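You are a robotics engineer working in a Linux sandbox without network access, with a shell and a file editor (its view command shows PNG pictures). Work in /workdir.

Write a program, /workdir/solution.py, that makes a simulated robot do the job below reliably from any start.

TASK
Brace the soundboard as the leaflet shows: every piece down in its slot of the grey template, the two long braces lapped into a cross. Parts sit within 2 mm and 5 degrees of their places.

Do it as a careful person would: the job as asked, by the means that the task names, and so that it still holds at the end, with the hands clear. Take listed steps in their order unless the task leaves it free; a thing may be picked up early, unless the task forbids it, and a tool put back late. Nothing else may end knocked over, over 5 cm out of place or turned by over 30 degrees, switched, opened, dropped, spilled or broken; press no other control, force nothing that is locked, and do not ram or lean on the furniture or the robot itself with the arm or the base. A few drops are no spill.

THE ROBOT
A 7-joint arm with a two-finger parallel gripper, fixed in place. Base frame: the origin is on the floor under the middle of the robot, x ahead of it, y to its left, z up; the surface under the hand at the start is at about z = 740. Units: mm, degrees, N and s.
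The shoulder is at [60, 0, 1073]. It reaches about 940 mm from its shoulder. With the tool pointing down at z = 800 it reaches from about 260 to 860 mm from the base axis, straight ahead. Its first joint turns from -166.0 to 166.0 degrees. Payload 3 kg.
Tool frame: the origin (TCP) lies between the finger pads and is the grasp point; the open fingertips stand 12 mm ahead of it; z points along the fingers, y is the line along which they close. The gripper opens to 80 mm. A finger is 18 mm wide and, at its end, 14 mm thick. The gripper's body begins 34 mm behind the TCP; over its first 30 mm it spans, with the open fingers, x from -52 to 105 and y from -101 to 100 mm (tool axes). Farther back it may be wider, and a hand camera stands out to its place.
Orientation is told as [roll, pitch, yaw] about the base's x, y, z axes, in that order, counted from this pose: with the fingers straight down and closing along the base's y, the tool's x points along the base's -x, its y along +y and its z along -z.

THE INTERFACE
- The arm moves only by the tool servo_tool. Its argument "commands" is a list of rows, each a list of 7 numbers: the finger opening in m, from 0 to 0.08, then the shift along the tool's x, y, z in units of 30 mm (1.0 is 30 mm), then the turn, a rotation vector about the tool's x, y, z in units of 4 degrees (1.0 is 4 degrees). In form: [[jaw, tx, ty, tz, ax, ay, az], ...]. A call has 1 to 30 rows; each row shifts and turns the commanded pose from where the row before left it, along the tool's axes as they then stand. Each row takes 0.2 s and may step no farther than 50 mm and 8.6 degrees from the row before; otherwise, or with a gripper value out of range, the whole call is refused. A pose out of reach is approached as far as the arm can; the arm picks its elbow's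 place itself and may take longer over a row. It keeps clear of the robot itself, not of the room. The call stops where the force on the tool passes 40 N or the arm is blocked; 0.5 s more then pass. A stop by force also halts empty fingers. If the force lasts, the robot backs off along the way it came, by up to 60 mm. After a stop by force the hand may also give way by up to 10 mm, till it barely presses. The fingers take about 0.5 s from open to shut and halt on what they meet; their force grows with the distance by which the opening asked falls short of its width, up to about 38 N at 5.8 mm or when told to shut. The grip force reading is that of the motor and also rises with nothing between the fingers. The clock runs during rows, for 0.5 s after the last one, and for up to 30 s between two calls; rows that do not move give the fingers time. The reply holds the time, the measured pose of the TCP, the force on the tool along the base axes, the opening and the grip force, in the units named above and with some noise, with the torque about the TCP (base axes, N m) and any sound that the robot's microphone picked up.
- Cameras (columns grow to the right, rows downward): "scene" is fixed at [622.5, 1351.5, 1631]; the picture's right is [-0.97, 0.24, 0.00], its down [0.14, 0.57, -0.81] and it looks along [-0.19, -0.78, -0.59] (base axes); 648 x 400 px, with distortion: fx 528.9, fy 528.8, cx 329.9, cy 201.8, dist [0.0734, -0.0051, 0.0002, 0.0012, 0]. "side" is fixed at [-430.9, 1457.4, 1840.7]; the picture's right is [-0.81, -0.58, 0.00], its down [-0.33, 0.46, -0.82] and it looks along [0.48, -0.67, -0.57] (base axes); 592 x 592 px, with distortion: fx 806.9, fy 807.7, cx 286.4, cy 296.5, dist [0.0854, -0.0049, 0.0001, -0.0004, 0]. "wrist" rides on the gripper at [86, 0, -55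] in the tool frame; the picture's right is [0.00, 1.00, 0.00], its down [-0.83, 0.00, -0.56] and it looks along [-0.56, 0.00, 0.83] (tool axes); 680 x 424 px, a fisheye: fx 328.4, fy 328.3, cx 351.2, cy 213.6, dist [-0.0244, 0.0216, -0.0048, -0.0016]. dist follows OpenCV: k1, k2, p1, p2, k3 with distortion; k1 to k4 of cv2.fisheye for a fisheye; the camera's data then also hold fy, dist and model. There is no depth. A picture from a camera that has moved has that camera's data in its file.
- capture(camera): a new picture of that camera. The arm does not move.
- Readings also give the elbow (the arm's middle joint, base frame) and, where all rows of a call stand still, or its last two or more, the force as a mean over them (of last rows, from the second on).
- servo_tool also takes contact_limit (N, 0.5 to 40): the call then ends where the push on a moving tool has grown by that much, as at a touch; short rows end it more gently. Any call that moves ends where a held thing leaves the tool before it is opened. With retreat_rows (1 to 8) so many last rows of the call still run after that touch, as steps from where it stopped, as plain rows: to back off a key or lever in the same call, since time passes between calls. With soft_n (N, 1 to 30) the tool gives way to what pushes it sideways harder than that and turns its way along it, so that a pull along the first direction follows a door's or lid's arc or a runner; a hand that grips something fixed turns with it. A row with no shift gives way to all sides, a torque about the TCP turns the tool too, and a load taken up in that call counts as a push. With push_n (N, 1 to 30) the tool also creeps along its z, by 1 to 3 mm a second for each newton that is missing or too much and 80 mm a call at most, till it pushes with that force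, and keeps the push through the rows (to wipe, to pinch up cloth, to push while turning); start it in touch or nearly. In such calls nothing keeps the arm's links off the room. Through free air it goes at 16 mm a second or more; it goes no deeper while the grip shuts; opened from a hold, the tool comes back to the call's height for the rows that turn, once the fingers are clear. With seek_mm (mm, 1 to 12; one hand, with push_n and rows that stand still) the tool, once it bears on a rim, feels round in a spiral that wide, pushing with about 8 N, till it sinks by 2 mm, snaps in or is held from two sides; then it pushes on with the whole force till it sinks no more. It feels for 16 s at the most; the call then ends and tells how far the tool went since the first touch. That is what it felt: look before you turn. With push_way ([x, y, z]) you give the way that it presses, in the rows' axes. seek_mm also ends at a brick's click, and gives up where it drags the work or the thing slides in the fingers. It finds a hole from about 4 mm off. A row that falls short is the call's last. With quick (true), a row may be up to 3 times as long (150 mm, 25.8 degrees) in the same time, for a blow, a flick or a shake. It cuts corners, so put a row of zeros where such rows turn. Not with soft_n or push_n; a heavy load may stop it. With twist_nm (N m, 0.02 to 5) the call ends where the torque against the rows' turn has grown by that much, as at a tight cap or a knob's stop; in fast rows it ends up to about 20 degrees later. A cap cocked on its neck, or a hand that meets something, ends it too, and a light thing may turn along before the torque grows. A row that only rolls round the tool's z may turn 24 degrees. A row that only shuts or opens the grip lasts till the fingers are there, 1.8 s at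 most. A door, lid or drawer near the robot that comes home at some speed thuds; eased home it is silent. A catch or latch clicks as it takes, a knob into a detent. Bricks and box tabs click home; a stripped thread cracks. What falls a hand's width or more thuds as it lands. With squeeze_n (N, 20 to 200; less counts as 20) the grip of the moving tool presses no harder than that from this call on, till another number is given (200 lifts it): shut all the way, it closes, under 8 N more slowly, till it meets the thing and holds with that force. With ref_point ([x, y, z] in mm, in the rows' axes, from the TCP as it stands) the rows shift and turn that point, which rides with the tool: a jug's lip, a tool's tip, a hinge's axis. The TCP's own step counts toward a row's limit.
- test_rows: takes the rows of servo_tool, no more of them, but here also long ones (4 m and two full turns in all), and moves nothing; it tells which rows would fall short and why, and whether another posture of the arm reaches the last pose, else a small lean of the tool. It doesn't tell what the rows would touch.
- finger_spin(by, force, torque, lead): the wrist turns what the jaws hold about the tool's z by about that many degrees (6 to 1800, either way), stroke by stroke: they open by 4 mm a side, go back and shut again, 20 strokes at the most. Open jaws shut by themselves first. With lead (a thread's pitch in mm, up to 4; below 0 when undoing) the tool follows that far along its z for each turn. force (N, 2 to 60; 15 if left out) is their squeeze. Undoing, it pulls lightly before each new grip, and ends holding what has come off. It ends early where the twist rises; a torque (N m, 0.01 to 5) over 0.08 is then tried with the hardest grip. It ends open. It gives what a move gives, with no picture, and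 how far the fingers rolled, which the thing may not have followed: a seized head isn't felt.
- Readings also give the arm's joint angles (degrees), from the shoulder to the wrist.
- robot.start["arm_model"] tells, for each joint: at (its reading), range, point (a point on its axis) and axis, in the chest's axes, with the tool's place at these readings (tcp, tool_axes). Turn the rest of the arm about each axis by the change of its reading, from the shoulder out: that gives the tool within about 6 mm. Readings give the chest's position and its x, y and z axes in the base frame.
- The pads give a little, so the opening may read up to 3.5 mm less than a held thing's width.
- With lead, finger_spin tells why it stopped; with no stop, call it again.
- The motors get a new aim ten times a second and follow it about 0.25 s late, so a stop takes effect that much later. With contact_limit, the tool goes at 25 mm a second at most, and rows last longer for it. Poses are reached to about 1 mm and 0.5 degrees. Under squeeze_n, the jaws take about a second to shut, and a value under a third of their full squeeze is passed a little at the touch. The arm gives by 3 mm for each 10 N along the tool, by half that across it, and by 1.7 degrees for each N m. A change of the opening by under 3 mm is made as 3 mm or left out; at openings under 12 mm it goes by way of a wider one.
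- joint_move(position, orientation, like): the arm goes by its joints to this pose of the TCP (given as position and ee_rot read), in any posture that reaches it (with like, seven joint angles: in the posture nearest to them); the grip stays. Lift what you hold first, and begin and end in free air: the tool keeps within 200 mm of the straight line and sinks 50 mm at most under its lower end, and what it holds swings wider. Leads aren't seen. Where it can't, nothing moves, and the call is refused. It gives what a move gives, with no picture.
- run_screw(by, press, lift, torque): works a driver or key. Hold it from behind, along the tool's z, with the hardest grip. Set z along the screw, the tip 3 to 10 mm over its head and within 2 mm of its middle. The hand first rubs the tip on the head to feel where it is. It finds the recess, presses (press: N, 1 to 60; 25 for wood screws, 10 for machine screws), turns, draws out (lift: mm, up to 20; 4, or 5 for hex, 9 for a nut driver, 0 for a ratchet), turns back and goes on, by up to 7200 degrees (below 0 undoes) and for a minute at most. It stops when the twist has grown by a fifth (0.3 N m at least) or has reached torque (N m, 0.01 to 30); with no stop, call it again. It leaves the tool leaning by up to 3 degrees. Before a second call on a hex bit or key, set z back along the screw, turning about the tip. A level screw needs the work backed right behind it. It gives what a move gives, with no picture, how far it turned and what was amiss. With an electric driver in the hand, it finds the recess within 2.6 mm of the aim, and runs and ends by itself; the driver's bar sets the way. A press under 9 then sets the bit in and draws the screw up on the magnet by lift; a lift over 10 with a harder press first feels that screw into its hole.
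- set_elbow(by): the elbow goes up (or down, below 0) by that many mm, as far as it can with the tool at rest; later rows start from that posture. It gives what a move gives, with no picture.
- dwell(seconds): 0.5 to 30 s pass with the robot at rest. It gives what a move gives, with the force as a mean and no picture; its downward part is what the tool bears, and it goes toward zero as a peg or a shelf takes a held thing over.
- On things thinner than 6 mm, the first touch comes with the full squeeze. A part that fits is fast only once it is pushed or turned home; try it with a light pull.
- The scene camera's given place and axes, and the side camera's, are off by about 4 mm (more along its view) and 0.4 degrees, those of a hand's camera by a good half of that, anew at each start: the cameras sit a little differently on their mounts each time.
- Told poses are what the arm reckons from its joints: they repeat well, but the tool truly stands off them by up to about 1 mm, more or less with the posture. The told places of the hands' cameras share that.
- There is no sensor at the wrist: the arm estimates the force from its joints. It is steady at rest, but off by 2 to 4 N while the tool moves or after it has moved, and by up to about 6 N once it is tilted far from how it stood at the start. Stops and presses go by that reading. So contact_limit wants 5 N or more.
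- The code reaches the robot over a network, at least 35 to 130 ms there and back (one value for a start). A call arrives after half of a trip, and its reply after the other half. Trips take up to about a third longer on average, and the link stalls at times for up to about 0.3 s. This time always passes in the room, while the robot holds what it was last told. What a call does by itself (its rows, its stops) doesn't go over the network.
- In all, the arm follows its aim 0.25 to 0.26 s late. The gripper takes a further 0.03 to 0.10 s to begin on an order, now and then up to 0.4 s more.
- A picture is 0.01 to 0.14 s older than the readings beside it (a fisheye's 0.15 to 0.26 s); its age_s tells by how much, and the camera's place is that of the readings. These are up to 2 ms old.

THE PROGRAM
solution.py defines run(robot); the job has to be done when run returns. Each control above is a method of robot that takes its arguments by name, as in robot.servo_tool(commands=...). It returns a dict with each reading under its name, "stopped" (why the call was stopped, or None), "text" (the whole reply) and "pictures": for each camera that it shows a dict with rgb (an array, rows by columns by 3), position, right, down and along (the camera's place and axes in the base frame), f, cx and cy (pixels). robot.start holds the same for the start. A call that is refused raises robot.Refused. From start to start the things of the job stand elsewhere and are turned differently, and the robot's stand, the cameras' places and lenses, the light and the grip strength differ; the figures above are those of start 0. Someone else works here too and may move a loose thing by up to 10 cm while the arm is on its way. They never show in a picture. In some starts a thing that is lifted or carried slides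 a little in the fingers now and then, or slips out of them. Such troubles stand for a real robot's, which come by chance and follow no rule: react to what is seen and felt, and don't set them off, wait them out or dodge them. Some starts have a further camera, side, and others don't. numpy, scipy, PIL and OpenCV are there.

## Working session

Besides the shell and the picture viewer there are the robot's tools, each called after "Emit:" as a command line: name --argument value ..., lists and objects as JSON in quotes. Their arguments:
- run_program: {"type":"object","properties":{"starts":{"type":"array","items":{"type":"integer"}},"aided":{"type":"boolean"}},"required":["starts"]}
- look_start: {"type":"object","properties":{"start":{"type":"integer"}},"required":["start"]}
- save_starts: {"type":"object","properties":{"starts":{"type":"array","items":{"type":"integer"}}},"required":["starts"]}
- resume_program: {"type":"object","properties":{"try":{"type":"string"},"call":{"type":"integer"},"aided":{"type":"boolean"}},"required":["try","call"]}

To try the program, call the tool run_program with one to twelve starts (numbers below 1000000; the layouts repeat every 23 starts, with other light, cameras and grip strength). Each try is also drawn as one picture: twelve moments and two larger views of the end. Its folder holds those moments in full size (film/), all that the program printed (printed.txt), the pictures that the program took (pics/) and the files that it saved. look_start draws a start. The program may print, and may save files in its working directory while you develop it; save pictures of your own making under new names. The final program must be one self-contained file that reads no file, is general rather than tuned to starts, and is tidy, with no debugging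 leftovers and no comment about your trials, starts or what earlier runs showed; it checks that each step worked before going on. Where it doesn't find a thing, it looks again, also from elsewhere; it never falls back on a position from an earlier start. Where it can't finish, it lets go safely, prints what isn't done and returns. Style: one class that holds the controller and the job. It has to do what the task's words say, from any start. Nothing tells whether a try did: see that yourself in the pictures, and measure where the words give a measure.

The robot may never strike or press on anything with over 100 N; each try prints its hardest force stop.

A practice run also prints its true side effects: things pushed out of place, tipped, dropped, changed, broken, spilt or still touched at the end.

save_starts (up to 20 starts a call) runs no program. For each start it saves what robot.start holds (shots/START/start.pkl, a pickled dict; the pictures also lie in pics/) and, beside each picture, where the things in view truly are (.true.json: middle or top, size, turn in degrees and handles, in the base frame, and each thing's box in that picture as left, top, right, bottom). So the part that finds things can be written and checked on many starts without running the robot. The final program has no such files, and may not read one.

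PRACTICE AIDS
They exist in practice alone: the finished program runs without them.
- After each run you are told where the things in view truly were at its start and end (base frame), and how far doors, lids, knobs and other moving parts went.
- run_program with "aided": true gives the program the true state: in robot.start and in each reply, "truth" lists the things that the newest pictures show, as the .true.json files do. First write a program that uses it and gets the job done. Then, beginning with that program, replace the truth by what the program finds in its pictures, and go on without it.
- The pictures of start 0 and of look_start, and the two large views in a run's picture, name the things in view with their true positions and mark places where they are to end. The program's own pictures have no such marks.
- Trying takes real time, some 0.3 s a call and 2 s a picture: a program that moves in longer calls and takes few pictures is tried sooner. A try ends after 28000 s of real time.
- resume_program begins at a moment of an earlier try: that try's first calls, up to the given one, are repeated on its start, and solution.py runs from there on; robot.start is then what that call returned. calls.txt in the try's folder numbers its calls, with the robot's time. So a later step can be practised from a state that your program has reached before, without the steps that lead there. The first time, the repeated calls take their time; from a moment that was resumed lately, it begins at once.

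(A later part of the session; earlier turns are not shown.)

```bash
cd /workdir; cat src/c_job.py
```

```text
# ---------------------------------------------------------------- the job

class Job:
    """The controller and the job. A step that goes wrong raises RuntimeError; it is then tried afresh."""

    def __init__(self, robot):
        self.robot = robot
        self.jaw = 80.0
        self.table = 740.0
        self.mount = np.eye(4)          # how the hand camera truly sits, against how it is told to
        self.board = self.leaflet = self.colours = self.bare = self.bench = None
        self.loose, self.clutter, self.strays, self.seated = [], [], [], {}
        self.drops, self.refuted = [], []       # where pieces fell, and where one was wrongly thought to lie
        self.held = self.grip = None    # the thing in the fingers and its pose in the tool's frame
        self.restless, self.dice = False, np.random.default_rng(0)
        self.read(robot.start)
        self.resync()

    # ------------------------------------------------------------ moving

    def read(self, reply):
        self.at = shift(*reply['position']) @ DOWN
        self.at[:3, :3] = Rotation.from_euler('xyz', reply['ee_rot'], degrees=True).as_matrix() @ DOWN[:3, :3]
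        self.width, self.wrist = reply['grip_width'], -reply['joint angles'][6]

    def resync(self):
        self.aim, self.doubt = self.at.copy(), np.eye(6) * 1e3

    def learn(self):
        """Rows add up on a commanded pose that is never told; readings in free air refine our copy of it.

        Tells whether the reading was near enough to that pose to be trusted.
        """
        effect = np.eye(6)
        effect[:3, 3:] = np.radians(np.cross(np.eye(3), self.aim[:3, 3])).T
        error = np.r_[self.at[:3, 3] - self.aim[:3, 3], rotvec(self.at @ inv(self.aim))]
        doubt = effect @ self.doubt @ effect.T + np.diag(np.square([0.05] * 3 + [0.03] * 3))
        weight = inv(doubt + np.diag(np.square([0.35] * 3 + [0.2] * 3)))
        if error @ weight @ error > 80 or norm(error[:3]) > 10:
            note('   short', error, polar(self.at), stretch(self.aim))  #DEV
            return False
        self.aim = nudge(inv(effect) @ doubt @ weight @ error) @ self.aim
        self.doubt = inv(effect) @ (doubt - doubt @ weight @ doubt) @ inv(effect).T
        return True

    def send(self, poses, **options):
        """Runs the tool through these poses. Tells why it was stopped, if it was."""
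        for first in range(0, len(poses), 30):
            part = poses[first:first + 30]
            steps = [inv(a) @ b for a, b in zip([self.aim] + part, part)]
            rows = [[self.jaw / 1000, *(s[:3, 3] / 30).tolist(), *(rotvec(s) / 4).tolist()] for s in steps]
            try:
                reply = self.robot.servo_tool(commands=rows, **options)
            except self.robot.Refused as refusal:
                raise RuntimeError(f'a move was refused ({refusal})') from refusal
            self.read(reply)
            if reply['stopped']:
                self.resync()
                if self.held and self.width < 3:
                    raise RuntimeError(f'the {self.held.piece.name} slipped out of the fingers')
                return reply['stopped']
            self.aim = part[-1]
        return None

    def move(self, poses, **options):
        """A move through free air that ends at rest."""
        stopped = self.send(poses + poses[-1:] * 2, **options)
        if stopped:
            raise RuntimeError(stopped)
        if not self.learn():
            self.send([shift(z=z) @ self.aim for z in (2, 4, 2, 0, 0, 0)])      # the arm catches up only while it moves
            if not self.learn():
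                self.resync()
                raise RuntimeError('the arm fell short of a pose')

    def trim(self, goal, point, slack):
        """The arm makes small moves only roughly: aims anew until a point of the tool is within slack of its goal."""
        for count in range(16):
            error = carry(inv(goal) @ self.at, point) - point
            if (abs(error) < np.multiply(slack, 1 + count / 12)).all():
                break
            wander = 0.7 * np.multiply(slack, np.sin(count * np.array([2.1, 1.3, 2.9])))
            self.send([self.aim @ shift(*(wander - 0.8 * error))] * 3)
        note('   trim', count, error, rotvec(inv(goal) @ self.at))  #DEV

    def set_jaw(self, opening):
        self.jaw = float(np.clip(opening, 0, 80))
        self.send([self.aim] * 3)

    def body(self):
        points = hand_points(max(self.jaw, self.width))
        return np.vstack([points, carry(self.grip, self.held.piece.points)]) if self.held else points

    def travel(self, goal):
        """Goes up as far as needed, round the shoulder, nearer to it where the leaflet is in the way, and down."""
        floor, body = self.terrain(self.things(), 9), self.body()
        start, end = polar(self.aim, self.wrist), polar(goal)
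        routes, step = [], 24 if self.held else 44
        for limit in sorted({min(r, max(start[1], end[1])) for r in (900, 780, 700, 640, 580, 520, 440, 360)}):
            stations = np.array([start, start, end, end])
            stations[1:3, 1] = np.minimum(stations[1:3, 1], limit)
            poses = [self.aim] + arc(stations, 22)
            cruise = max(pose[2, 3] - clearance(pose, body, floor) for pose in poses) + (13 if self.held else 18)
            stations[:, 2] = np.maximum(stations[:, 2], cruise)
            overboard = self.held is not None and any(self.overboard(pose @ self.grip) for pose in poses)
            poses = arc([start, *stations, end], step) + [goal]
            beyond = max(map(stretch, poses)) > max(712, stretch(self.aim) + 1, stretch(goal) + 1)
            routes.append((cruise + 0.012 * step * len(poses) + 150 * overboard + 200 * beyond, poses))
        self.move(min(routes, key=lambda route: route[0])[1])

    def effort(self, pose):
        return abs(polar(pose)[3] - self.wrist) + 10 * strain(pose)

    def vantage(self, point, yaws, height, past=0):
        """A clear pose within reach that looks at a point, with the hand turned to one of these headings."""
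        floor, body = self.terrain(self.things(), 4), hand_points(80)
        bearing = polar(shift(*point) @ DOWN)[0]
        for lean, extra in sorted(itertools.product((0, 10, 20, 30, 40, -15), (0, 25, 50, 90)), key=lambda o: abs(o[0]) + o[1] / 3):
            poses = [shift(*point) @ turn(z=bearing) @ turn(y=-lean) @ turn(z=yaw - bearing)
                     @ shift(past, 0, height + extra) @ DOWN for yaw in yaws]
            poses = [pose for pose in poses if in_reach(pose) and clearance(pose, body, floor) > 10]
            if poses:
                return min(poses, key=self.effort)
        return None

    # ------------------------------------------------------------ looking

    def look(self, pose=None):
        if pose is not None:
            self.travel(pose)
        view = as_view(self.robot.capture(camera='wrist')['pictures']['wrist'])
        view.tool, view.width = self.at, self.width
        return self.develop(view)

    def develop(self, view):
        """Works out what in a picture is wood, pale or dark, and what the fingers hide."""
        view.pose = view.told @ self.mount
        rows, columns = np.indices(view.light.shape)
        gap = view.width / 2 - 0.3
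        (_, top), (left, _), (right, _) = project(view, carry(view.tool, [(10, 0, 13), (-9, -gap, 12), (-9, gap, 12)]))
        between = (columns > left) & (columns < right)
        in_lens = np.hypot(columns - view.lens['cx'], rows - view.lens['cy']) < 325
        view.clear = (((rows < top - 8) | between) & in_lens).astype(np.uint8)
        if self.colours is not None:
            mat, grey, spruce, oak = self.colours
            colour = np.dstack([view.red, view.blue, view.light])
            woody = np.array([grey[1] - mat[1], mat[0] - grey[0], 0])
            glare = np.clip((view.rgb[..., :2].max(2) - 205) / 55, 0, 1)
            view.wood = ((colour - grey) @ woody / ((spruce - grey) @ woody) + glare).astype(np.float32)
            view.mat = (norm((colour - mat)[..., :2], axis=2) / norm((grey - mat)[:2]) < 0.5).astype(np.float32)
            view.dark = np.clip((colour - grey) @ [4.5, 2.7, 0], -0.4, 1.5).astype(np.float32)
            view.painted = (view.red - grey[0] > 0.78).astype(np.uint8)
            oaken = cv2.GaussianBlur((colour - spruce) @ [1, 0, 0.04] / ((oak - spruce) @ [1, 0, 0.04]), (0, 0), 1.0)
            on_oak = np.zeros_like(view.wood)
            for polygon, value in [(flat(BASE, BASE_TOP), 1), (flat(BASE, MAT_TOP), 1), (template_outline(5), 0), (sound_hole(), 1)]:
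                paint(on_oak, project(view, carry(self.board, subdivide(polygon, 10)[0])), value)
            view.pale = (view.wood * (1 - on_oak * np.clip(oaken, 0, 1))).astype(np.float32)
        return view

    def learn_colours(self, view):
        plate = carry(shift(*STEPS[0][1:3], -SLOT_DEPTH) @ turn(z=STEPS[0][3]), ground((-35, -6), (35, 7), 0, 2))
        patches = [subdivide(flat(BASE, MAT_TOP) * [1.1, 1.13, 1], 3)[0], subdivide(template_outline(-10), 3)[0],
                   plate.reshape(-1, 3), subdivide(flat(BASE, BASE_TOP) * [0.97, 0.96, 1], 3)[0]]
        colour = np.dstack([view.red, view.blue, view.light])
        self.colours = []
        for patch in patches:
            pixels = project(view, carry(self.board, patch))[None]
            self.colours.append(np.median(sample(colour, pixels)[sample(view.clear, pixels) > 0], axis=0))

    def fit_board(self, views, spread, reaches):
        """Fits the template, and with it the camera's mount, to the slots in these views. Gives the share of rim found."""
        board, mount, change = self.board, self.mount, np.zeros(10)
        for reach in reaches:
            traced = [trace_slots(view, self.board, self.empty_slots(), reach) for view in views]

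            def errors(x):
                self.board, self.mount = board @ shift(*x[:3]) @ turn(z=x[3]), mount @ nudge(x[4:])
                for view in views:
                    view.pose = view.told @ self.mount
                return np.concatenate([misfit(edges.view, carry(self.board, points), edges) for points, edges in traced])

            change = settle(errors, change, spread, 0.4 * reach)
            left = errors(change)
        return (abs(left) < 1).sum() / (sum(edges.visible.sum() for _, edges in traced) + 5)

    def find_board(self):
        """Spots the board in the pictures at hand, or else looks round for it, and then looks at it from above."""
        pictures = self.robot.start['pictures']
        views = [as_view(pictures[name]) for name in ('scene', 'side') if name in pictures] + [self.look()]
        z = self.table - MAT_TOP
        for bearing in (0, 50, 100, -50, -100, 0):
            likeness, board = max((spot_board(view, (-600, -1000), (1000, 1000), z, 8, range(0, 360, 8)) for view in views),
                                  key=lambda match: match[0])
            if likeness > 0.4:
                towards, radius = polar(board @ DOWN)[:2]
                view, middle = self.look(unpolar(towards, radius - 45, z + 250)), board[:2, 3]
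                yaws = [heading(board) + half + d for half in (0, 180) for d in range(-8, 9, 2)]
                likeness, self.board = spot_board(view, middle - 330, middle + 330, z, 2.5, yaws)
                if likeness > 0.55:
                    self.learn_colours(view)
                    if self.fit_board([self.develop(view)], [9, 9, 9, 3] + [1e-3] * 6, (5, 4, 3, 2)) > 0.4:
                        return view
                self.board = self.colours = None
            views = [self.look(unpolar(bearing, 380, self.table + 320))]
        raise RuntimeError('the template was not found')

    def survey(self, offset=0.0):
        middle = polar(self.board @ DOWN)[0] + offset
        stations = [(b, 316) for b in (-54, -18, 18, 54)] + [(b, 600) for b in (56, 28, 0, -28, -56)]
        return [self.look(unpolar(middle + bearing, radius, self.table + 320)) for bearing, radius in stations]

    def feel_template(self):
        """Touches a bare spot of the template with the shut fingers and gives its height."""
        self.jaw = 0.0
        over = self.vantage(carry(self.board, (-32, 0, 0)), [heading(self.board) + 90, heading(self.board) - 90], 40)
        self.travel(over)
        self.move(line(over, shift(z=-14) @ over, 8))
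        touched = self.send(line(self.aim, shift(z=-50) @ over, 0.8), contact_limit=6)
        self.send([shift(z=-1.5) @ self.aim] * 3)
        height = self.at[2, 3] - 12
        note('   probe', height, REC.log[-1][2]['force'])  #DEV
        self.move(line(self.aim, over, 8))
        self.jaw = 80.0
        if not touched:
            raise RuntimeError('the template was not felt where it was seen')
        return height

    def get_bearings(self):
        """Finds the board, the leaflet and the pieces, and measures on the way how the camera sits."""
        self.board = self.colours = None
        self.loose, self.clutter = [], []
        views = [self.find_board()]
        views += self.survey()
        self.table = self.board[2, 3] + MAT_TOP
        self.find_leaflet(views)
        spots = [(-40, 0, 0), (-70, 0, 90), (-10, 0, 180), (10, 10, 270)]
        poses = [self.board @ shift(x, y, 75) @ turn(z=yaw) @ DOWN for x, y, yaw in spots]
        poses = [pose for pose in poses if in_reach(pose) and strain(pose) < 10]
        close = [self.look(pose) for pose in sorted(poses, key=lambda pose: polar(pose)[3])]
        spread = [9, 9, 1e-3, 3, 4, 4, 4, 0.5, 0.5, 0.5]        # views from above cannot tell the height: that is felt
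        self.fit_board(views[:1] + close, spread, (12, 10, 8, 6, 4))
        if self.fit_board(views + close, spread, (4, 3, 2, 2)) < 0.4:
            raise RuntimeError('the slots were not made out')
        self.fit_board(close, [1e-3, 1e-3, 3] + [1e-3] * 7, (3, 2, 2))
        rise = shift(z=self.feel_template() - self.board[2, 3])
        self.board, self.mount = rise @ self.board, inv(close[0].told) @ rise @ close[0].pose
        self.table = self.board[2, 3] + MAT_TOP
        views = [self.develop(view) for view in views]
        self.find_leaflet(views)
        self.find_bench(views)
        self.find_pieces(views, self.board[:3, 3], 720)
        self.find_strays()
```

```bash
cd /workdir; cat src/d_where.py
```

```text
    # ------------------------------------------------------------ what stands where

    def slot(self, index):
        _, x, y, yaw = STEPS[index]
        return self.board @ shift(x, y, -SLOT_DEPTH) @ turn(z=yaw)

    def empty_slots(self):
        return [index for index in range(len(STEPS)) if index not in self.seated]

    def slot_at(self, thing):
        """The empty slot of its own kind in which a piece lies, wholly or in part."""
        for index in self.empty_slots():
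            local = inv(self.slot(index)) @ thing.pose
            if STEPS[index][0] is thing.piece and (abs(local[:2, 3]) < (20, 3)).all() and abs(local[1, 1]) > 0.997:
                return index
        return None

    def things(self, without=None):
        return [thing for thing in self.loose + self.clutter + list(self.seated.values()) if thing is not without]

    def overboard(self, pose):
        return cv2.pointPolygonTest(self.bench, tuple(pose[:2, 3]), True) < 15

    def is_bare(self, points):
        return sample(self.bare.cells, (points[None, :, :2] - self.bare.low) / self.bare.step).all()

    def terrain(self, things, margin=0):
        """A function that gives the height of whatever stands at given points."""
        cell = 1.5
        heights = np.full((1500, 1500), self.table, np.float32)
        solids = [(hull_of(carry(thing.pose, chunk)), margin) for thing in things for chunk in chunks(thing.piece)]
        solids += [(stray, margin) for stray in self.strays if margin > 8]
        solids.append((flat([carry(turn(z=angle), (115, 0, 0)) + SHOULDER for angle in range(0, 360, 20)], 900), 0))
        if self.board is not None:
            parts = [flat(BASE, BASE_TOP), template_outline(5)] + [flat(clamp, CLAMP_TOP) for clamp in clamp_outlines()]
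            solids += [(carry(self.board, part), margin) for part in parts]
        if self.leaflet is not None:
            for rise in np.arange(0, 1, 0.04):
                level = flat([(-210, 139 * rise), (210, 139 * rise), (210, 193), (-210, 193)], 265 * (rise + 0.04))
                solids.append((carry(self.leaflet, level), min(5 * margin, 14)))
        for shape, grow in sorted(solids, key=lambda solid: solid[0][0, 2]):
            pixels = shape[:, :2] / cell + 750
            paint(heights, pixels, shape[0, 2])
            if grow:
                cv2.polylines(heights, [np.round(pixels * 8).astype(np.int32)], True, shape[0, 2], int(2 * grow / cell), shift=3)
        return lambda points: heights[tuple(np.clip(np.round(points[..., k] / cell + 750).astype(int), 0, 1499) for k in (1, 0))]

    def rims(self, view):
        """The polygons in a view that show the bare wood round the base, the template and the sound hole."""
        def band(first, second):
            a, b = (project(view, carry(self.board, ring)) for ring in (first, second))
            return [hull([a[i - 1], a[i], b[i - 1], b[i]]) for i in range(len(a))]

        border = subdivide(flat(BASE), 12)[0]
        return (band(border + [0, 0, BASE_TOP], border + [0, 0, MAT_TOP]) + band(sound_hole(), sound_hole() + [0, 0, BASE_TOP])
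                + band(template_outline(-3), template_outline(9) + [0, 0, BASE_TOP]))

    def known_shapes(self, view, things, slots):
        """The polygons in a view that show these things and slots, the clamps and the leaflet."""
        def seen(pose, polygon):
            return project(view, carry(pose, subdivide(polygon, 8)[0]))

        shapes = [hull(project(view, carry(self.board, np.vstack([flat(c), flat(c, CLAMP_TOP)])))) for c in clamp_outlines()]
        shapes += [seen(self.slot(index), slot_rim(STEPS[index][0])) for index in slots]
        shapes += [shape for thing in things for shape in outlines(thing.piece, thing.pose, view)]
        if self.leaflet is not None:
            shapes += [seen(self.leaflet, LEAFLET[face]) for face in ([0, 1, 4, 3], [0, 1, 2], [3, 4, 5])]
        return shapes

    def find_leaflet(self, views):
        """The leaflet's foot is a block of its width that no view shows as mat, with mat before and beside it."""
        step, half, self.leaflet = 5, 52, None
        grid = ground(self.board[:2, 3] - 750, self.board[:2, 3] + 750, self.table, step)
        mat = np.nan_to_num(np.fmax.reduce(seen_from_above(views, 'mat', grid)))
        mat[self.terrain([])(grid) > self.table + 1] = 0.5
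        matches = []
        for yaw in range(0, 360, 2):
            pattern = np.zeros((2 * half + 1,) * 2, np.float32)
            for (width, front, back), weight in [((235, -25, 90), 1), ((235, 0, 90), 3), ((210, 0, 90), 0), ((210, 0, 40), -1)]:
                block = [(-width, front, 0), (width, front, 0), (width, back, 0), (-width, back, 0)]
                paint(pattern, carry(turn(z=yaw), block)[:, :2] / step + half, weight)
            score = cv2.filter2D(mat - 0.5, -1, pattern, borderType=cv2.BORDER_CONSTANT) / abs(pattern).sum()
            score *= grid @ turn(z=yaw)[:3, 1] > 400
            cell = np.unravel_index(score.argmax(), score.shape)
            matches.append((score[cell], shift(*grid[cell]) @ turn(z=yaw)))
        score, pose = max(matches, key=lambda match: match[0])
        note('   leaflet', score, pose[:2, 3], heading(pose))  #DEV
        if score < 0.24:
            raise RuntimeError('the leaflet was not found')
        self.leaflet = pose

    def find_bench(self, views):
        """Notes where the mat lies bare and how far it reaches."""
        step, low = 3.0, self.board[:2, 3] - 750
        grid = ground(low, low + 1500, self.table, step)
        bare = cv2.medianBlur((np.nan_to_num(np.fmax.reduce(seen_from_above(views, 'mat', grid))) > 0.5).astype(np.uint8), 3)
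        _, labels, boxes, _ = cv2.connectedComponentsWithStats(cv2.erode(bare, np.ones((3, 3), np.uint8)))
        wide = np.isin(labels, 1 + np.flatnonzero(boxes[1:, 4] > 0.1 * boxes[1:, 4].max()))
        self.bench = hull(np.vstack([grid[wide][:, :2], carry(self.board, flat(BASE))[:, :2]]))
        self.bare = SimpleNamespace(cells=bare, grid=grid, low=low, step=step)

    def find_strays(self):
        """Notes the things on the mat that are no pieces."""
        grid = self.bare.grid
        self.bare.cells |= self.terrain(self.loose, 7)(grid) > self.terrain([], 7)(grid)
        _, labels, boxes, _ = cv2.connectedComponentsWithStats(1 - self.bare.cells)
        self.strays = [hull_of(grid[labels == label] + [0, 0, 22]) for label in np.flatnonzero((boxes[:, 4] > 30) & (boxes[:, 4] < 2500))]

    def floors(self, thing=None):
        """What a piece may lie on: the mat and the board with its seated pieces, or the loose things too."""
        return self.terrain(self.seated.values()), self.terrain(self.things(thing))

    def lay(self, piece, rest, middle, way, floor):
        """The pose that a piece takes when it is laid there."""
        x = np.arange(-piece.length / 2, piece.length / 2, 2)
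        heights = floor(middle + np.outer(x, way))
        slopes = np.linspace(-0.4, 0.4, 81)
        levels = (heights - np.outer(slopes, x)).max(1)
        best = (levels + abs(slopes)).argmin()
        yaw = np.degrees(np.arctan2(way[1], way[0]))
        return shift(*middle, levels[best]) @ turn(z=yaw) @ turn(y=-np.degrees(np.arctan(slopes[best]))) @ rest

    def identify(self, streak, wanted, views, floors, evidence=None):
        """The piece and pose that suit a blob best, with how well the views bear them out."""
        middle, way, length = streak
        views = sorted((view for view in views if shows(view, np.r_[middle, self.table])),
                       key=lambda view: norm(view.pose[:2, 3] - middle))[:4]
        best = SimpleNamespace(score=0.0)
        close = views and norm(views[0].pose[:3, 3] - np.r_[middle, self.table]) < 200
        reaches = (18, 12, 7, 4, 2) if close else (7, 4, 2)
        for piece in wanted:
            spare = (piece.length - length) / 2
            for slide in [0] if -12 < spare < 7 else [-spare, spare] if spare > 0 else []:
                centre = middle + slide * way
                if evidence and (evidence(centre + np.outer(np.linspace(-0.47, 0.47, 20) * piece.length, way)) < 0.3).mean() > 0.2:
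                    continue
                raised = [shift(z=PLATE_REST.height) @ rest for rest in rests(piece) if piece is PLATE]
                lies = [self.lay(piece, rest, centre, way, floor) for floor in floors for rest in rests(piece)]
                lies += [self.lay(piece, rest, centre, way, floors[0]) for rest in raised]
                for laid in {laid.tobytes(): laid for laid in lies}.values():
                    level = abs(laid[2, 0]) < 0.005
                    pose = fit_piece(piece, laid, views, [9, 9, 0.3, 0.03, 0.03, 6] if level else [9, 9, 3, 5, 3, 6], reaches)
                    score = agreement(piece, pose, views) * min(filling(piece, pose, views) + 0.1, 1) - 0.08 * (pose[2, 2] < 0.7)
                    if not close:
                        score -= 0.1 * sum(norm(place[:2] - pose[:2, 3]) < 12 for place in self.refuted)
                    if score > best.score:
                        best = SimpleNamespace(piece=piece, pose=pose, score=score, level=laid[2, 3] if level else None, views=[])
        return best

    def fit_in_slot(self, index, view):
        """The pose that suits a piece in its slot best: down in it, or with either end or both riding high."""
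        piece, best = STEPS[index][0], SimpleNamespace(score=0.0)
        lifts = [(0, 0, 0), (0, 5, 5)] + [(x, 0, 5) for x in (1, 5, 10)] + [(1, 0, 13), (1, 20, 0)] * (piece is HIGH_CROSS)
        for (x, a, b), side in itertools.product(lifts, (1, -1)):
            start = self.slot(index) @ shift(side * x, 0, (a + b) / 2) @ turn(y=side * np.degrees((a - b) / piece.length))
            pose = fit_piece(piece, start, [view], [1.5, 0.5, 1, 0.2, 60 / piece.length, 0.3], (5, 3, 2))
            score = agreement(piece, pose, [view]) * min(filling(piece, pose, [view]) + 0.1, 1) - 0.04 * (a + b > 0)
            if score > best.score:
                best = SimpleNamespace(piece=piece, pose=pose, score=score, level=None, views=[])
        return best

    def look_alikes(self, piece):
        """The piece and, if it is one of two loose cross braces, the other: only a close look tells those apart."""
        waiting = [STEPS[index][0] for index in self.empty_slots()]
        return [piece] + [other for other in waiting if other is not piece and other.length == piece.length]

    def is_missing(self, piece):
        return any(other is piece for other in self.missing())

    def missing(self):
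        wanted = [step[0] for step in STEPS]
        for thing in self.loose + list(self.seated.values()):
            wanted.pop([piece is thing.piece for piece in wanted].index(True))
        return wanted

    def overlaps(self, thing):
        """Whether most of a piece would lie where one that is known already does."""
        spine = carry(thing.pose, np.outer(np.linspace(-0.5, 0.5, 15) * thing.piece.length, [1, 0, 0]) + [0, 0, thing.piece.height / 2])
        return (self.terrain(self.loose, 2)(spine) > np.maximum(self.terrain([], 2)(spine), spine[:, 2] - 2)).mean() > 0.4

    def find_pieces(self, views, middle, reach):
        """Adds to the loose things those missing pieces that the views show within reach of a place."""
        step, low = 2.0, np.asarray(middle[:2]) - reach
        grid = ground(low, low + 2 * reach, 0, step)
        grid[..., 2] = self.terrain([])(grid)
        on_mat = np.zeros(grid.shape[:2], np.uint8)
        paint(on_mat, (self.bench - low) / step, 1)
        for tone, lift in itertools.product(('dark', 'pale'), (3, 13, 22)):
            wanted = list({piece.name: piece for piece in self.missing() if piece.tone == tone}.values())
            if not wanted:
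                continue
            open_views = [self.open_view(view) for view in views]
            carved = np.fmin.reduce(seen_from_above(open_views, tone, grid + [0, 0, lift])) + 0.25 * (tone == 'dark')
            floors = self.floors()
            found = [self.identify(streak, wanted, open_views, floors, lambda xy: sample(carved, (xy[None] - low) / step))
                     for streak in streaks(np.where(on_mat, carved, 0), grid)]
            for thing in sorted(found, key=lambda thing: -thing.score):
                if thing.score > 0.53 and not self.is_missing(thing.piece):
                    thing.piece = self.look_alikes(thing.piece)[-1]
                if thing.score > 0.53 and self.is_missing(thing.piece) and not self.overlaps(thing):
                    self.loose.append(thing)
                    if thing.piece is PLATE and abs(thing.pose[2, 3] - self.table - PLATE_REST.height) < 2 and not self.clutter:
                        self.clutter.append(SimpleNamespace(piece=PLATE_REST, pose=at_height(thing.pose, self.table)))
```

```bash
cd /workdir; sed -n 1,260p src/e_work.py
```

```text
    # ------------------------------------------------------------ finding one piece

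    def middle(self, thing):
        return carry(thing.pose, [0, 0, thing.piece.height / 2])

    def forget(self, thing):
        self.loose = [other for other in self.loose if other is not thing]

    def open_view(self, view, thing=None):
        """The view without all that is known, but for this thing and the slot that it lies in."""
        index = self.slot_at(thing) if thing else None
        shapes = self.known_shapes(view, self.things(thing), [i for i in range(len(STEPS)) if i != index])
        view = masked(view, shapes + (self.rims(view) if index is None or thing.piece.tone == 'pale' else []))
        if index is not None:
            view.floor = self.slot(index)[2, 3] + min(SLOT_DEPTH, thing.piece.height - 1)
        return view

    def search(self, place):
        """Looks from several sides at the surroundings of a place for whatever pieces are missing."""
        self.jaw = 80.0
        point = np.r_[place[:2], self.table]
        bearing, height = polar(shift(*point) @ DOWN)[0], 130 - self.chance(30)
        wrists = np.array([-90, 0, 90, 180]) - 15 + self.chance(25)
        poses = [self.vantage(point, [bearing + wrist], height) for wrist in (wrists if self.wrist < 45 else wrists[::-1])]
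        views = [self.look(pose) for pose in poses if pose is not None]
        if views:
            self.find_pieces(views, point, 240)

    def choose(self, index):
        """The loose piece for a step: one that was dropped on the board, else the nearest that stands upright."""
        piece, slot = STEPS[index][0], self.slot(index)
        for offset in (None, 0, 12):
            if offset is not None:
                self.loose = []
                self.find_pieces(self.survey(offset), self.board[:3, 3], 720)
                for place in self.drops[::-1]:
                    if self.is_missing(piece):
                        self.search(place)
            suitable = [thing for thing in self.loose if thing.piece is piece]
            if suitable:
                return min(suitable, key=lambda thing: norm((thing.pose - slot)[:2, 3]) + self.chance(300)
                           + 2000 * (self.middle(thing)[2] < self.table + 12))
        raise RuntimeError(f'no {piece.name} was found')

    def inspect(self, thing):
        """Looks at a loose piece from its side to make sure what it is and how it lies. Gives the view if it is there."""
        piece, middle, index = thing.piece, self.middle(thing), self.slot_at(thing)
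        self.jaw = 80.0
        yaws = [heading(thing.pose) + 90, heading(thing.pose) - 90]
        pose = self.vantage(middle, yaws, 42 + piece.length / 9, 32 if index is None else 0)
        view = self.open_view(self.look(pose), thing) if pose is not None else None
        if view is None:
            found = SimpleNamespace(score=0.0)
        elif index is None:
            way = thing.pose[:2, 0] / norm(thing.pose[:2, 0])
            found = self.identify((middle[:2], way, piece.length), self.look_alikes(piece), [view] + thing.views, self.floors(thing))
        else:
            found = self.fit_in_slot(index, view)
        note('   side', brief(found) if found.score else 0)  #DEV
        if found.score < 0.55:
            self.forget(thing)
            return None
        if found.piece is not piece:
            for other in self.loose:
                other.piece = piece if other.piece is found.piece else other.piece
        vars(thing).update(vars(found))
        if found.piece is not piece:
            raise RuntimeError('it was the other cross brace')
        return view

    # ------------------------------------------------------------ planning

    def workable(self, tool, jaw, floor, gap):
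        return in_reach(tool) and clearance(tool, hand_points(jaw), floor) > gap

    def seat_for(self, index, grip, walls):
        """The piece's pose in its slot that the hand can reach with this grip, if any."""
        seats = [self.slot(index) @ twin for twin in STEPS[index][0].twins]
        seats = [seat for seat in seats if self.workable(shift(z=15) @ seat @ inv(grip), 40, walls, 0)]
        return min(seats, key=lambda seat: self.effort(seat @ inv(grip)), default=None)

    def usual_grasp(self, index, pose, floor, walls):
        """A grasp with which a piece can go straight into its slot, if there is one: the camera looks at its nearer end."""
        piece, grasps = STEPS[index][0], []
        for x, flip in [(x, flip) for x in piece.holds for flip in ([0, 180] if x == 0 else [180 * (x > 0)])]:
            grip = inv(shift(x, 0, piece.tips + 12) @ turn(z=flip) @ DOWN)
            tool, seat = pose @ inv(grip), self.seat_for(index, grip, walls)
            if seat is not None and pose[2, 2] > 0.99 and self.workable(tool, piece.width + 7, floor, 0.3):
                cost = self.effort(tool) + 10 * strain(seat @ inv(grip)) + self.chance(200)
                grasps.append(SimpleNamespace(tool=tool, axis=1, opening=piece.width + 7, cost=cost))
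        return min(grasps, key=lambda grasp: grasp.cost, default=None)

    def holds(self, thing):
        """Frames on top of a piece, however it lies, with y along an axis across which the jaws can span it."""
        piece, rotation = thing.piece, thing.pose[:3, :3]
        up = abs(rotation[2]).argmax()
        for axis in {0, 1, 2} - {up}:
            along = 3 - up - axis
            frame = np.eye(4)
            frame[:3, 1], frame[:3, 2] = np.eye(3)[axis], np.eye(3)[up] * np.sign(rotation[2, up])
            frame[:3, 0] = np.cross(frame[:3, 1], frame[:3, 2])
            points = carry(inv(frame), piece.points)
            middle, half = (points[:, 0].max() + points[:, 0].min()) / 2, np.ptp(points[:, 0]) / 2
            places = np.arange(0, 9, 4) if along else np.arange(0, 46 if piece is PLATE else half - 4, 5)
            for x in np.r_[places, -places[1:]]:
                near = points[abs(points[:, 0] - middle - x) < 8]
                (_, left, bottom), (_, right, top) = near.min(0), near.max(0)
                if right - left < 65:
                    spot = thing.pose @ frame @ shift(middle + x, (left + right) / 2, top - 2)
                    yield SimpleNamespace(frame=spot, axis=axis, span=right - left, height=top - bottom, cost=abs(x) / 8 + 8 * (axis == 0))

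    def any_grasp(self, thing, floor):
        """The least awkward grasp that gets hold of a piece where the usual ones do not."""
        leans = [(turn(z=flip) @ turn(roll, pitch), 1.2 * abs(roll) + 0.4 * abs(pitch))
                 for flip in (0, 180) for roll in range(-27, 28, 3) for pitch in range(-40, 41, 5)]
        options = [(hold.cost + cost + self.chance(8), hold, lean) for hold in self.holds(thing) for lean, cost in leans]
        bodies, best = {}, SimpleNamespace(cost=np.inf)
        for cost, hold, lean in sorted(options, key=lambda option: option[0]):
            tool = hold.frame @ lean @ shift(z=12) @ DOWN
            if cost > best.cost or not in_reach(tool, 725):
                continue
            opening = max(round(hold.span) + 5.5, 12.5)
            if opening not in bodies:
                bodies[opening] = np.vstack([hand_points(opening), hand_points(opening - 6)])
            body = bodies[opening]
            deepest = hold.height - 2.5 + hold.span / 2 * abs(lean[2, 1])
            tool = tool @ shift(z=min((clearance(tool, body, floor) - 1.2) / -tool[2, 2], deepest))
            faces = between_jaws(thing.piece, inv(tool) @ thing.pose, hold.axis)
            bite = 0 if faces is None else min(12 - face[:, 2].min() for face in faces)
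            if bite > 2 and in_reach(tool, 716) and min(clearance(tool @ shift(z=-z), body, floor) for z in (0, 8, 25)) > 0.7:
                cost += 60 / min(bite, hold.height) + max(stretch(tool) - 708, 0) + strain(tool) / 3
                if cost < best.cost:
                    best = SimpleNamespace(tool=tool, axis=hold.axis, opening=opening, cost=cost, shallow=bite < min(3, hold.height / 2))
        return best if best.cost < np.inf else None

    def chance(self, size):
        """Noise for a cost once a step has failed, so that it is not tried the same way over and over."""
        return self.dice.uniform(0, size) if self.restless else 0.0

    def parking_place(self, index):
        """A bare place on the mat nearby where the held piece can be laid, stood up and taken with a usual grasp."""
        piece, now = self.held.piece, self.aim @ self.grip
        rest = nearest_rest(piece, self.held.pose)
        floor, walls, body = self.terrain(self.things(), 6), self.terrain([]), hand_points(self.width + 7)
        half = np.array([piece.length / 2 + 12, piece.width / 2 + 24 + (piece.height / 2 + 8) * (rest[2, 2] < 0.5)])
        room = ground(-half, half + 1, 0, 4).reshape(-1, 3)
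        places = ground(now[:2, 3] - 720, now[:2, 3] + 720, self.table, 24).reshape(-1, 3)
        places = [place for place in places if 300 < norm((place - SHOULDER)[:2]) < 720 and self.is_bare(place[None])]
        options = itertools.product(places, range(-180, 180, 15))
        for place, spin in sorted(options, key=lambda o: norm(o[0] - now[:3, 3]) + 1.5 * abs(o[1])):
            pose = shift(*place) @ turn(z=heading(now) + spin)
            points, tool = carry(pose, room), pose @ rest @ inv(self.grip)
            if self.is_bare(points) and floor(points).max() < self.table + 1 and in_reach(tool) and strain(tool) < 15:
                lowest = carry(tool, body)[:, 2].min()
                if clearance(tool, body, floor) > lowest - self.table - 0.5 and self.usual_grasp(index, pose, floor, walls):
                    return shift(z=max(self.table - lowest, 0)) @ pose @ rest
        raise RuntimeError(f'there is no room to lay the {piece.name} down')

    def hover_pose(self, seat):
        """Where to hold the piece for a look at it and its slot: where the camera sees it against plain template."""
        piece, toe = self.held.piece, np.sign(self.grip[0, 0])
        points = piece.points[carry(self.grip, piece.points)[:, 0] > 5]
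        weights = 1 + 8 * (points[:, 0] * toe > piece.length / 2 - 0.5)
        poses = [seat @ shift(toe * x, side * (piece.width + y), 21) for x in (0, 10, 20) for y in (7, 12, 17) for side in (1, -1)]
        local = inv(self.board) @ np.array(poses)
        eyes = np.array([carry(pose @ inv(self.grip), CAMERA) for pose in local])[:, None]
        rays = np.array([carry(pose, points) for pose in local]) - eyes
        scores = bareness(eyes - rays * eyes[..., 2:] / rays[..., 2:]) @ weights / weights.sum()
        return max(zip(poses, scores), key=lambda o: o[1] - 0.03 * norm((o[0] - seat)[:2, 3]) + self.chance(1))[0] @ inv(self.grip)

    # ------------------------------------------------------------ handling

    def sight(self, thing, tool, side_view, floor):
        """Takes a last look at a piece from behind this tool pose, and gives the pose as it has to be then."""
        piece, grip = thing.piece, inv(tool) @ thing.pose
        self.jaw = 80.0
        back = next((z for z in (38, 50, 65) if clearance(tool @ shift(z=-z), hand_points(80), floor) > 5), 80)
        view = self.open_view(self.look(tool @ shift(z=-back)), thing)
        pose = fit_piece(piece, thing.pose, [view, side_view], [3, 3, 0.3, 0.03, 0.03, 2] if thing.level else [3, 3, 3, 3, 3, 2])
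        pose = fit_piece(piece, pose, [view], [0.5, 1, 0.05, 0.02, 0.02, 0.5], (4, 2, 2))
        note('   along', (inv(thing.pose) @ pose)[:3, 3], heading(inv(thing.pose) @ pose), agreement(piece, pose, [view]), 'dz', thing.level and pose[2, 3] - thing.level)  #DEV
        if agreement(piece, pose, [view]) < 0.5:
            thing.views = [view]
            raise RuntimeError(f'the {piece.name} does not lie as it seemed to')
        thing.pose = at_height(pose, 0.3 * pose[2, 3] + 0.7 * thing.level) if thing.level else pose
        return thing.pose @ inv(grip)

    def pick(self, thing, grasp, side_view, floor):
        piece, tool = thing.piece, self.sight(thing, grasp.tool, side_view, floor)
        self.set_jaw(grasp.opening)
        above = tool @ shift(z=-piece.height - 3)
        self.move(line(self.aim, above, 12))
        self.trim(above, np.zeros(3), (1.2, 0.7, 2))
        if self.send(line(self.aim, self.aim @ inv(above) @ tool, 3), contact_limit=10):
            raise RuntimeError(f'the fingers met something on the way to the {piece.name}')
        self.trim(tool, np.zeros(3), (1.5, 1.0, 0.3 if piece.height < 10 else 0.6))
        self.set_jaw(0)
        grip, width = squeezed(piece, inv(self.at) @ thing.pose, grasp.axis)
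        note('   width', self.width, width, 'axis', grasp.axis, polar(self.at))  #DEV
        if abs(self.width - width + 1) > 2.5:
            raise RuntimeError(f'the fingers did not close on the {piece.name}')
        self.forget(thing)
        self.held, self.grip = thing, grip
        self.move(line(self.aim, shift(z=14) @ self.aim, 6))

    def let_go(self):
        """Takes the load off the fingers, opens them a little and draws them away."""
        piece, self.held = self.held.piece, None
        self.send(line(self.aim, at_height(self.aim, self.at[2, 3] + 0.7), 2))
        self.set_jaw(max(self.width + 6, 12.5))
        self.move(line(self.aim, self.aim @ shift(z=-piece.height - 12), 6))

    def lay_down(self, pose):
        """Lowers the held piece onto this place until it bears."""
        thing, tool = self.held, pose @ inv(self.grip)
        self.travel(shift(z=16) @ tool)
        self.send(line(self.aim, shift(z=-1.5) @ tool, 2) + [shift(z=-1.5) @ tool])
        thing.pose = at_height(pose, self.table + nearest_rest(thing.piece, pose)[2, 3])
        self.let_go()
        self.loose.append(thing)

    def stand_up(self, thing, side_view, floor):
        """Rolls a piece that lies on its side onto its underside. Tells whether there was room for that.

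        One fingertip presses on it just inside its underside, draws it up on edge and sinks, so that the edge slides under.
        """
        piece, side = thing.piece, np.sign(thing.pose[2, 1])
        size, jaw = piece.width, piece.height + piece.width + 6
        edge = shift(y=-side * size / 2) @ turn(-90 * side) @ turn(z=90 + 90 * side)     # y runs to its top, z up
        path = [(0.25 * size, size + 3), (0.25 * size, size - 1.5), (-0.36 * size, 0.95 * size - 1.5), (-0.46 * size, 1.5)]

        def stations(frame, hand):
            return [frame @ shift(0, y + jaw / 2, z + 12) @ hand for y, z in path]

        places = np.arange(0, piece.length / 2 - 15, 15)
        hands = [shift(x) @ turn(z=flip) @ DOWN for x in np.r_[places, -places[1:]] for flip in (0, 180)]
        hands = [hand for hand in hands if all(self.workable(tool, jaw, floor, 0.5) for tool in stations(thing.pose @ edge, hand))]
        if not hands or abs(thing.pose[2, 1]) < 0.99:
            return False
        hand = min(hands, key=lambda hand: self.effort(thing.pose @ edge @ hand) + 5 * abs(hand[0, 3]) + self.chance(300))
        self.sight(thing, stations(thing.pose @ edge, hand)[1], side_view, floor)
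        self.set_jaw(jaw)
        jaw, edge = self.width, thing.pose @ edge
        start = stations(edge, hand)[0]
        self.move(line(self.aim, start, 8))
        self.trim(start, np.array([0, 0, 12]), (2, 0.3, 0.4))
        stages = stations(shift(*(self.aim - start)[:3, 3]) @ edge, hand)
        self.send([pose for a, b in zip(stages, stages[1:]) for pose in line(a, b, size / 6)])
        note('   rolled', carry(inv(edge) @ self.at, (0, 0, 12)) - [0, jaw / 2, 0], REC.log[-1][2]['force'])  #DEV
        away = self.aim @ inv(hand) @ shift(y=-2) @ hand
        self.move(line(self.aim, away, 1) + line(away, shift(z=piece.height + 12) @ away, 6))
        thing.pose = edge @ shift(y=0.1 * size) @ turn(z=90 + 90 * side)
        return True

    def drag_clear(self, thing, side_view, floor):
        """Presses on a hemmed-in piece with the shut fingers and draws it to where there is more room. Tells whether it could."""
        piece, frame = thing.piece, shift(*self.middle(thing)) @ turn(z=heading(thing.pose))
        half, topples = np.array([piece.length / 2 + 22, 30]), thing.pose[2, 2] > 0.7 and piece.height > piece.width
        room = carry(frame, ground(-half, half + 1, 0, 3).reshape(-1, 3))
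```

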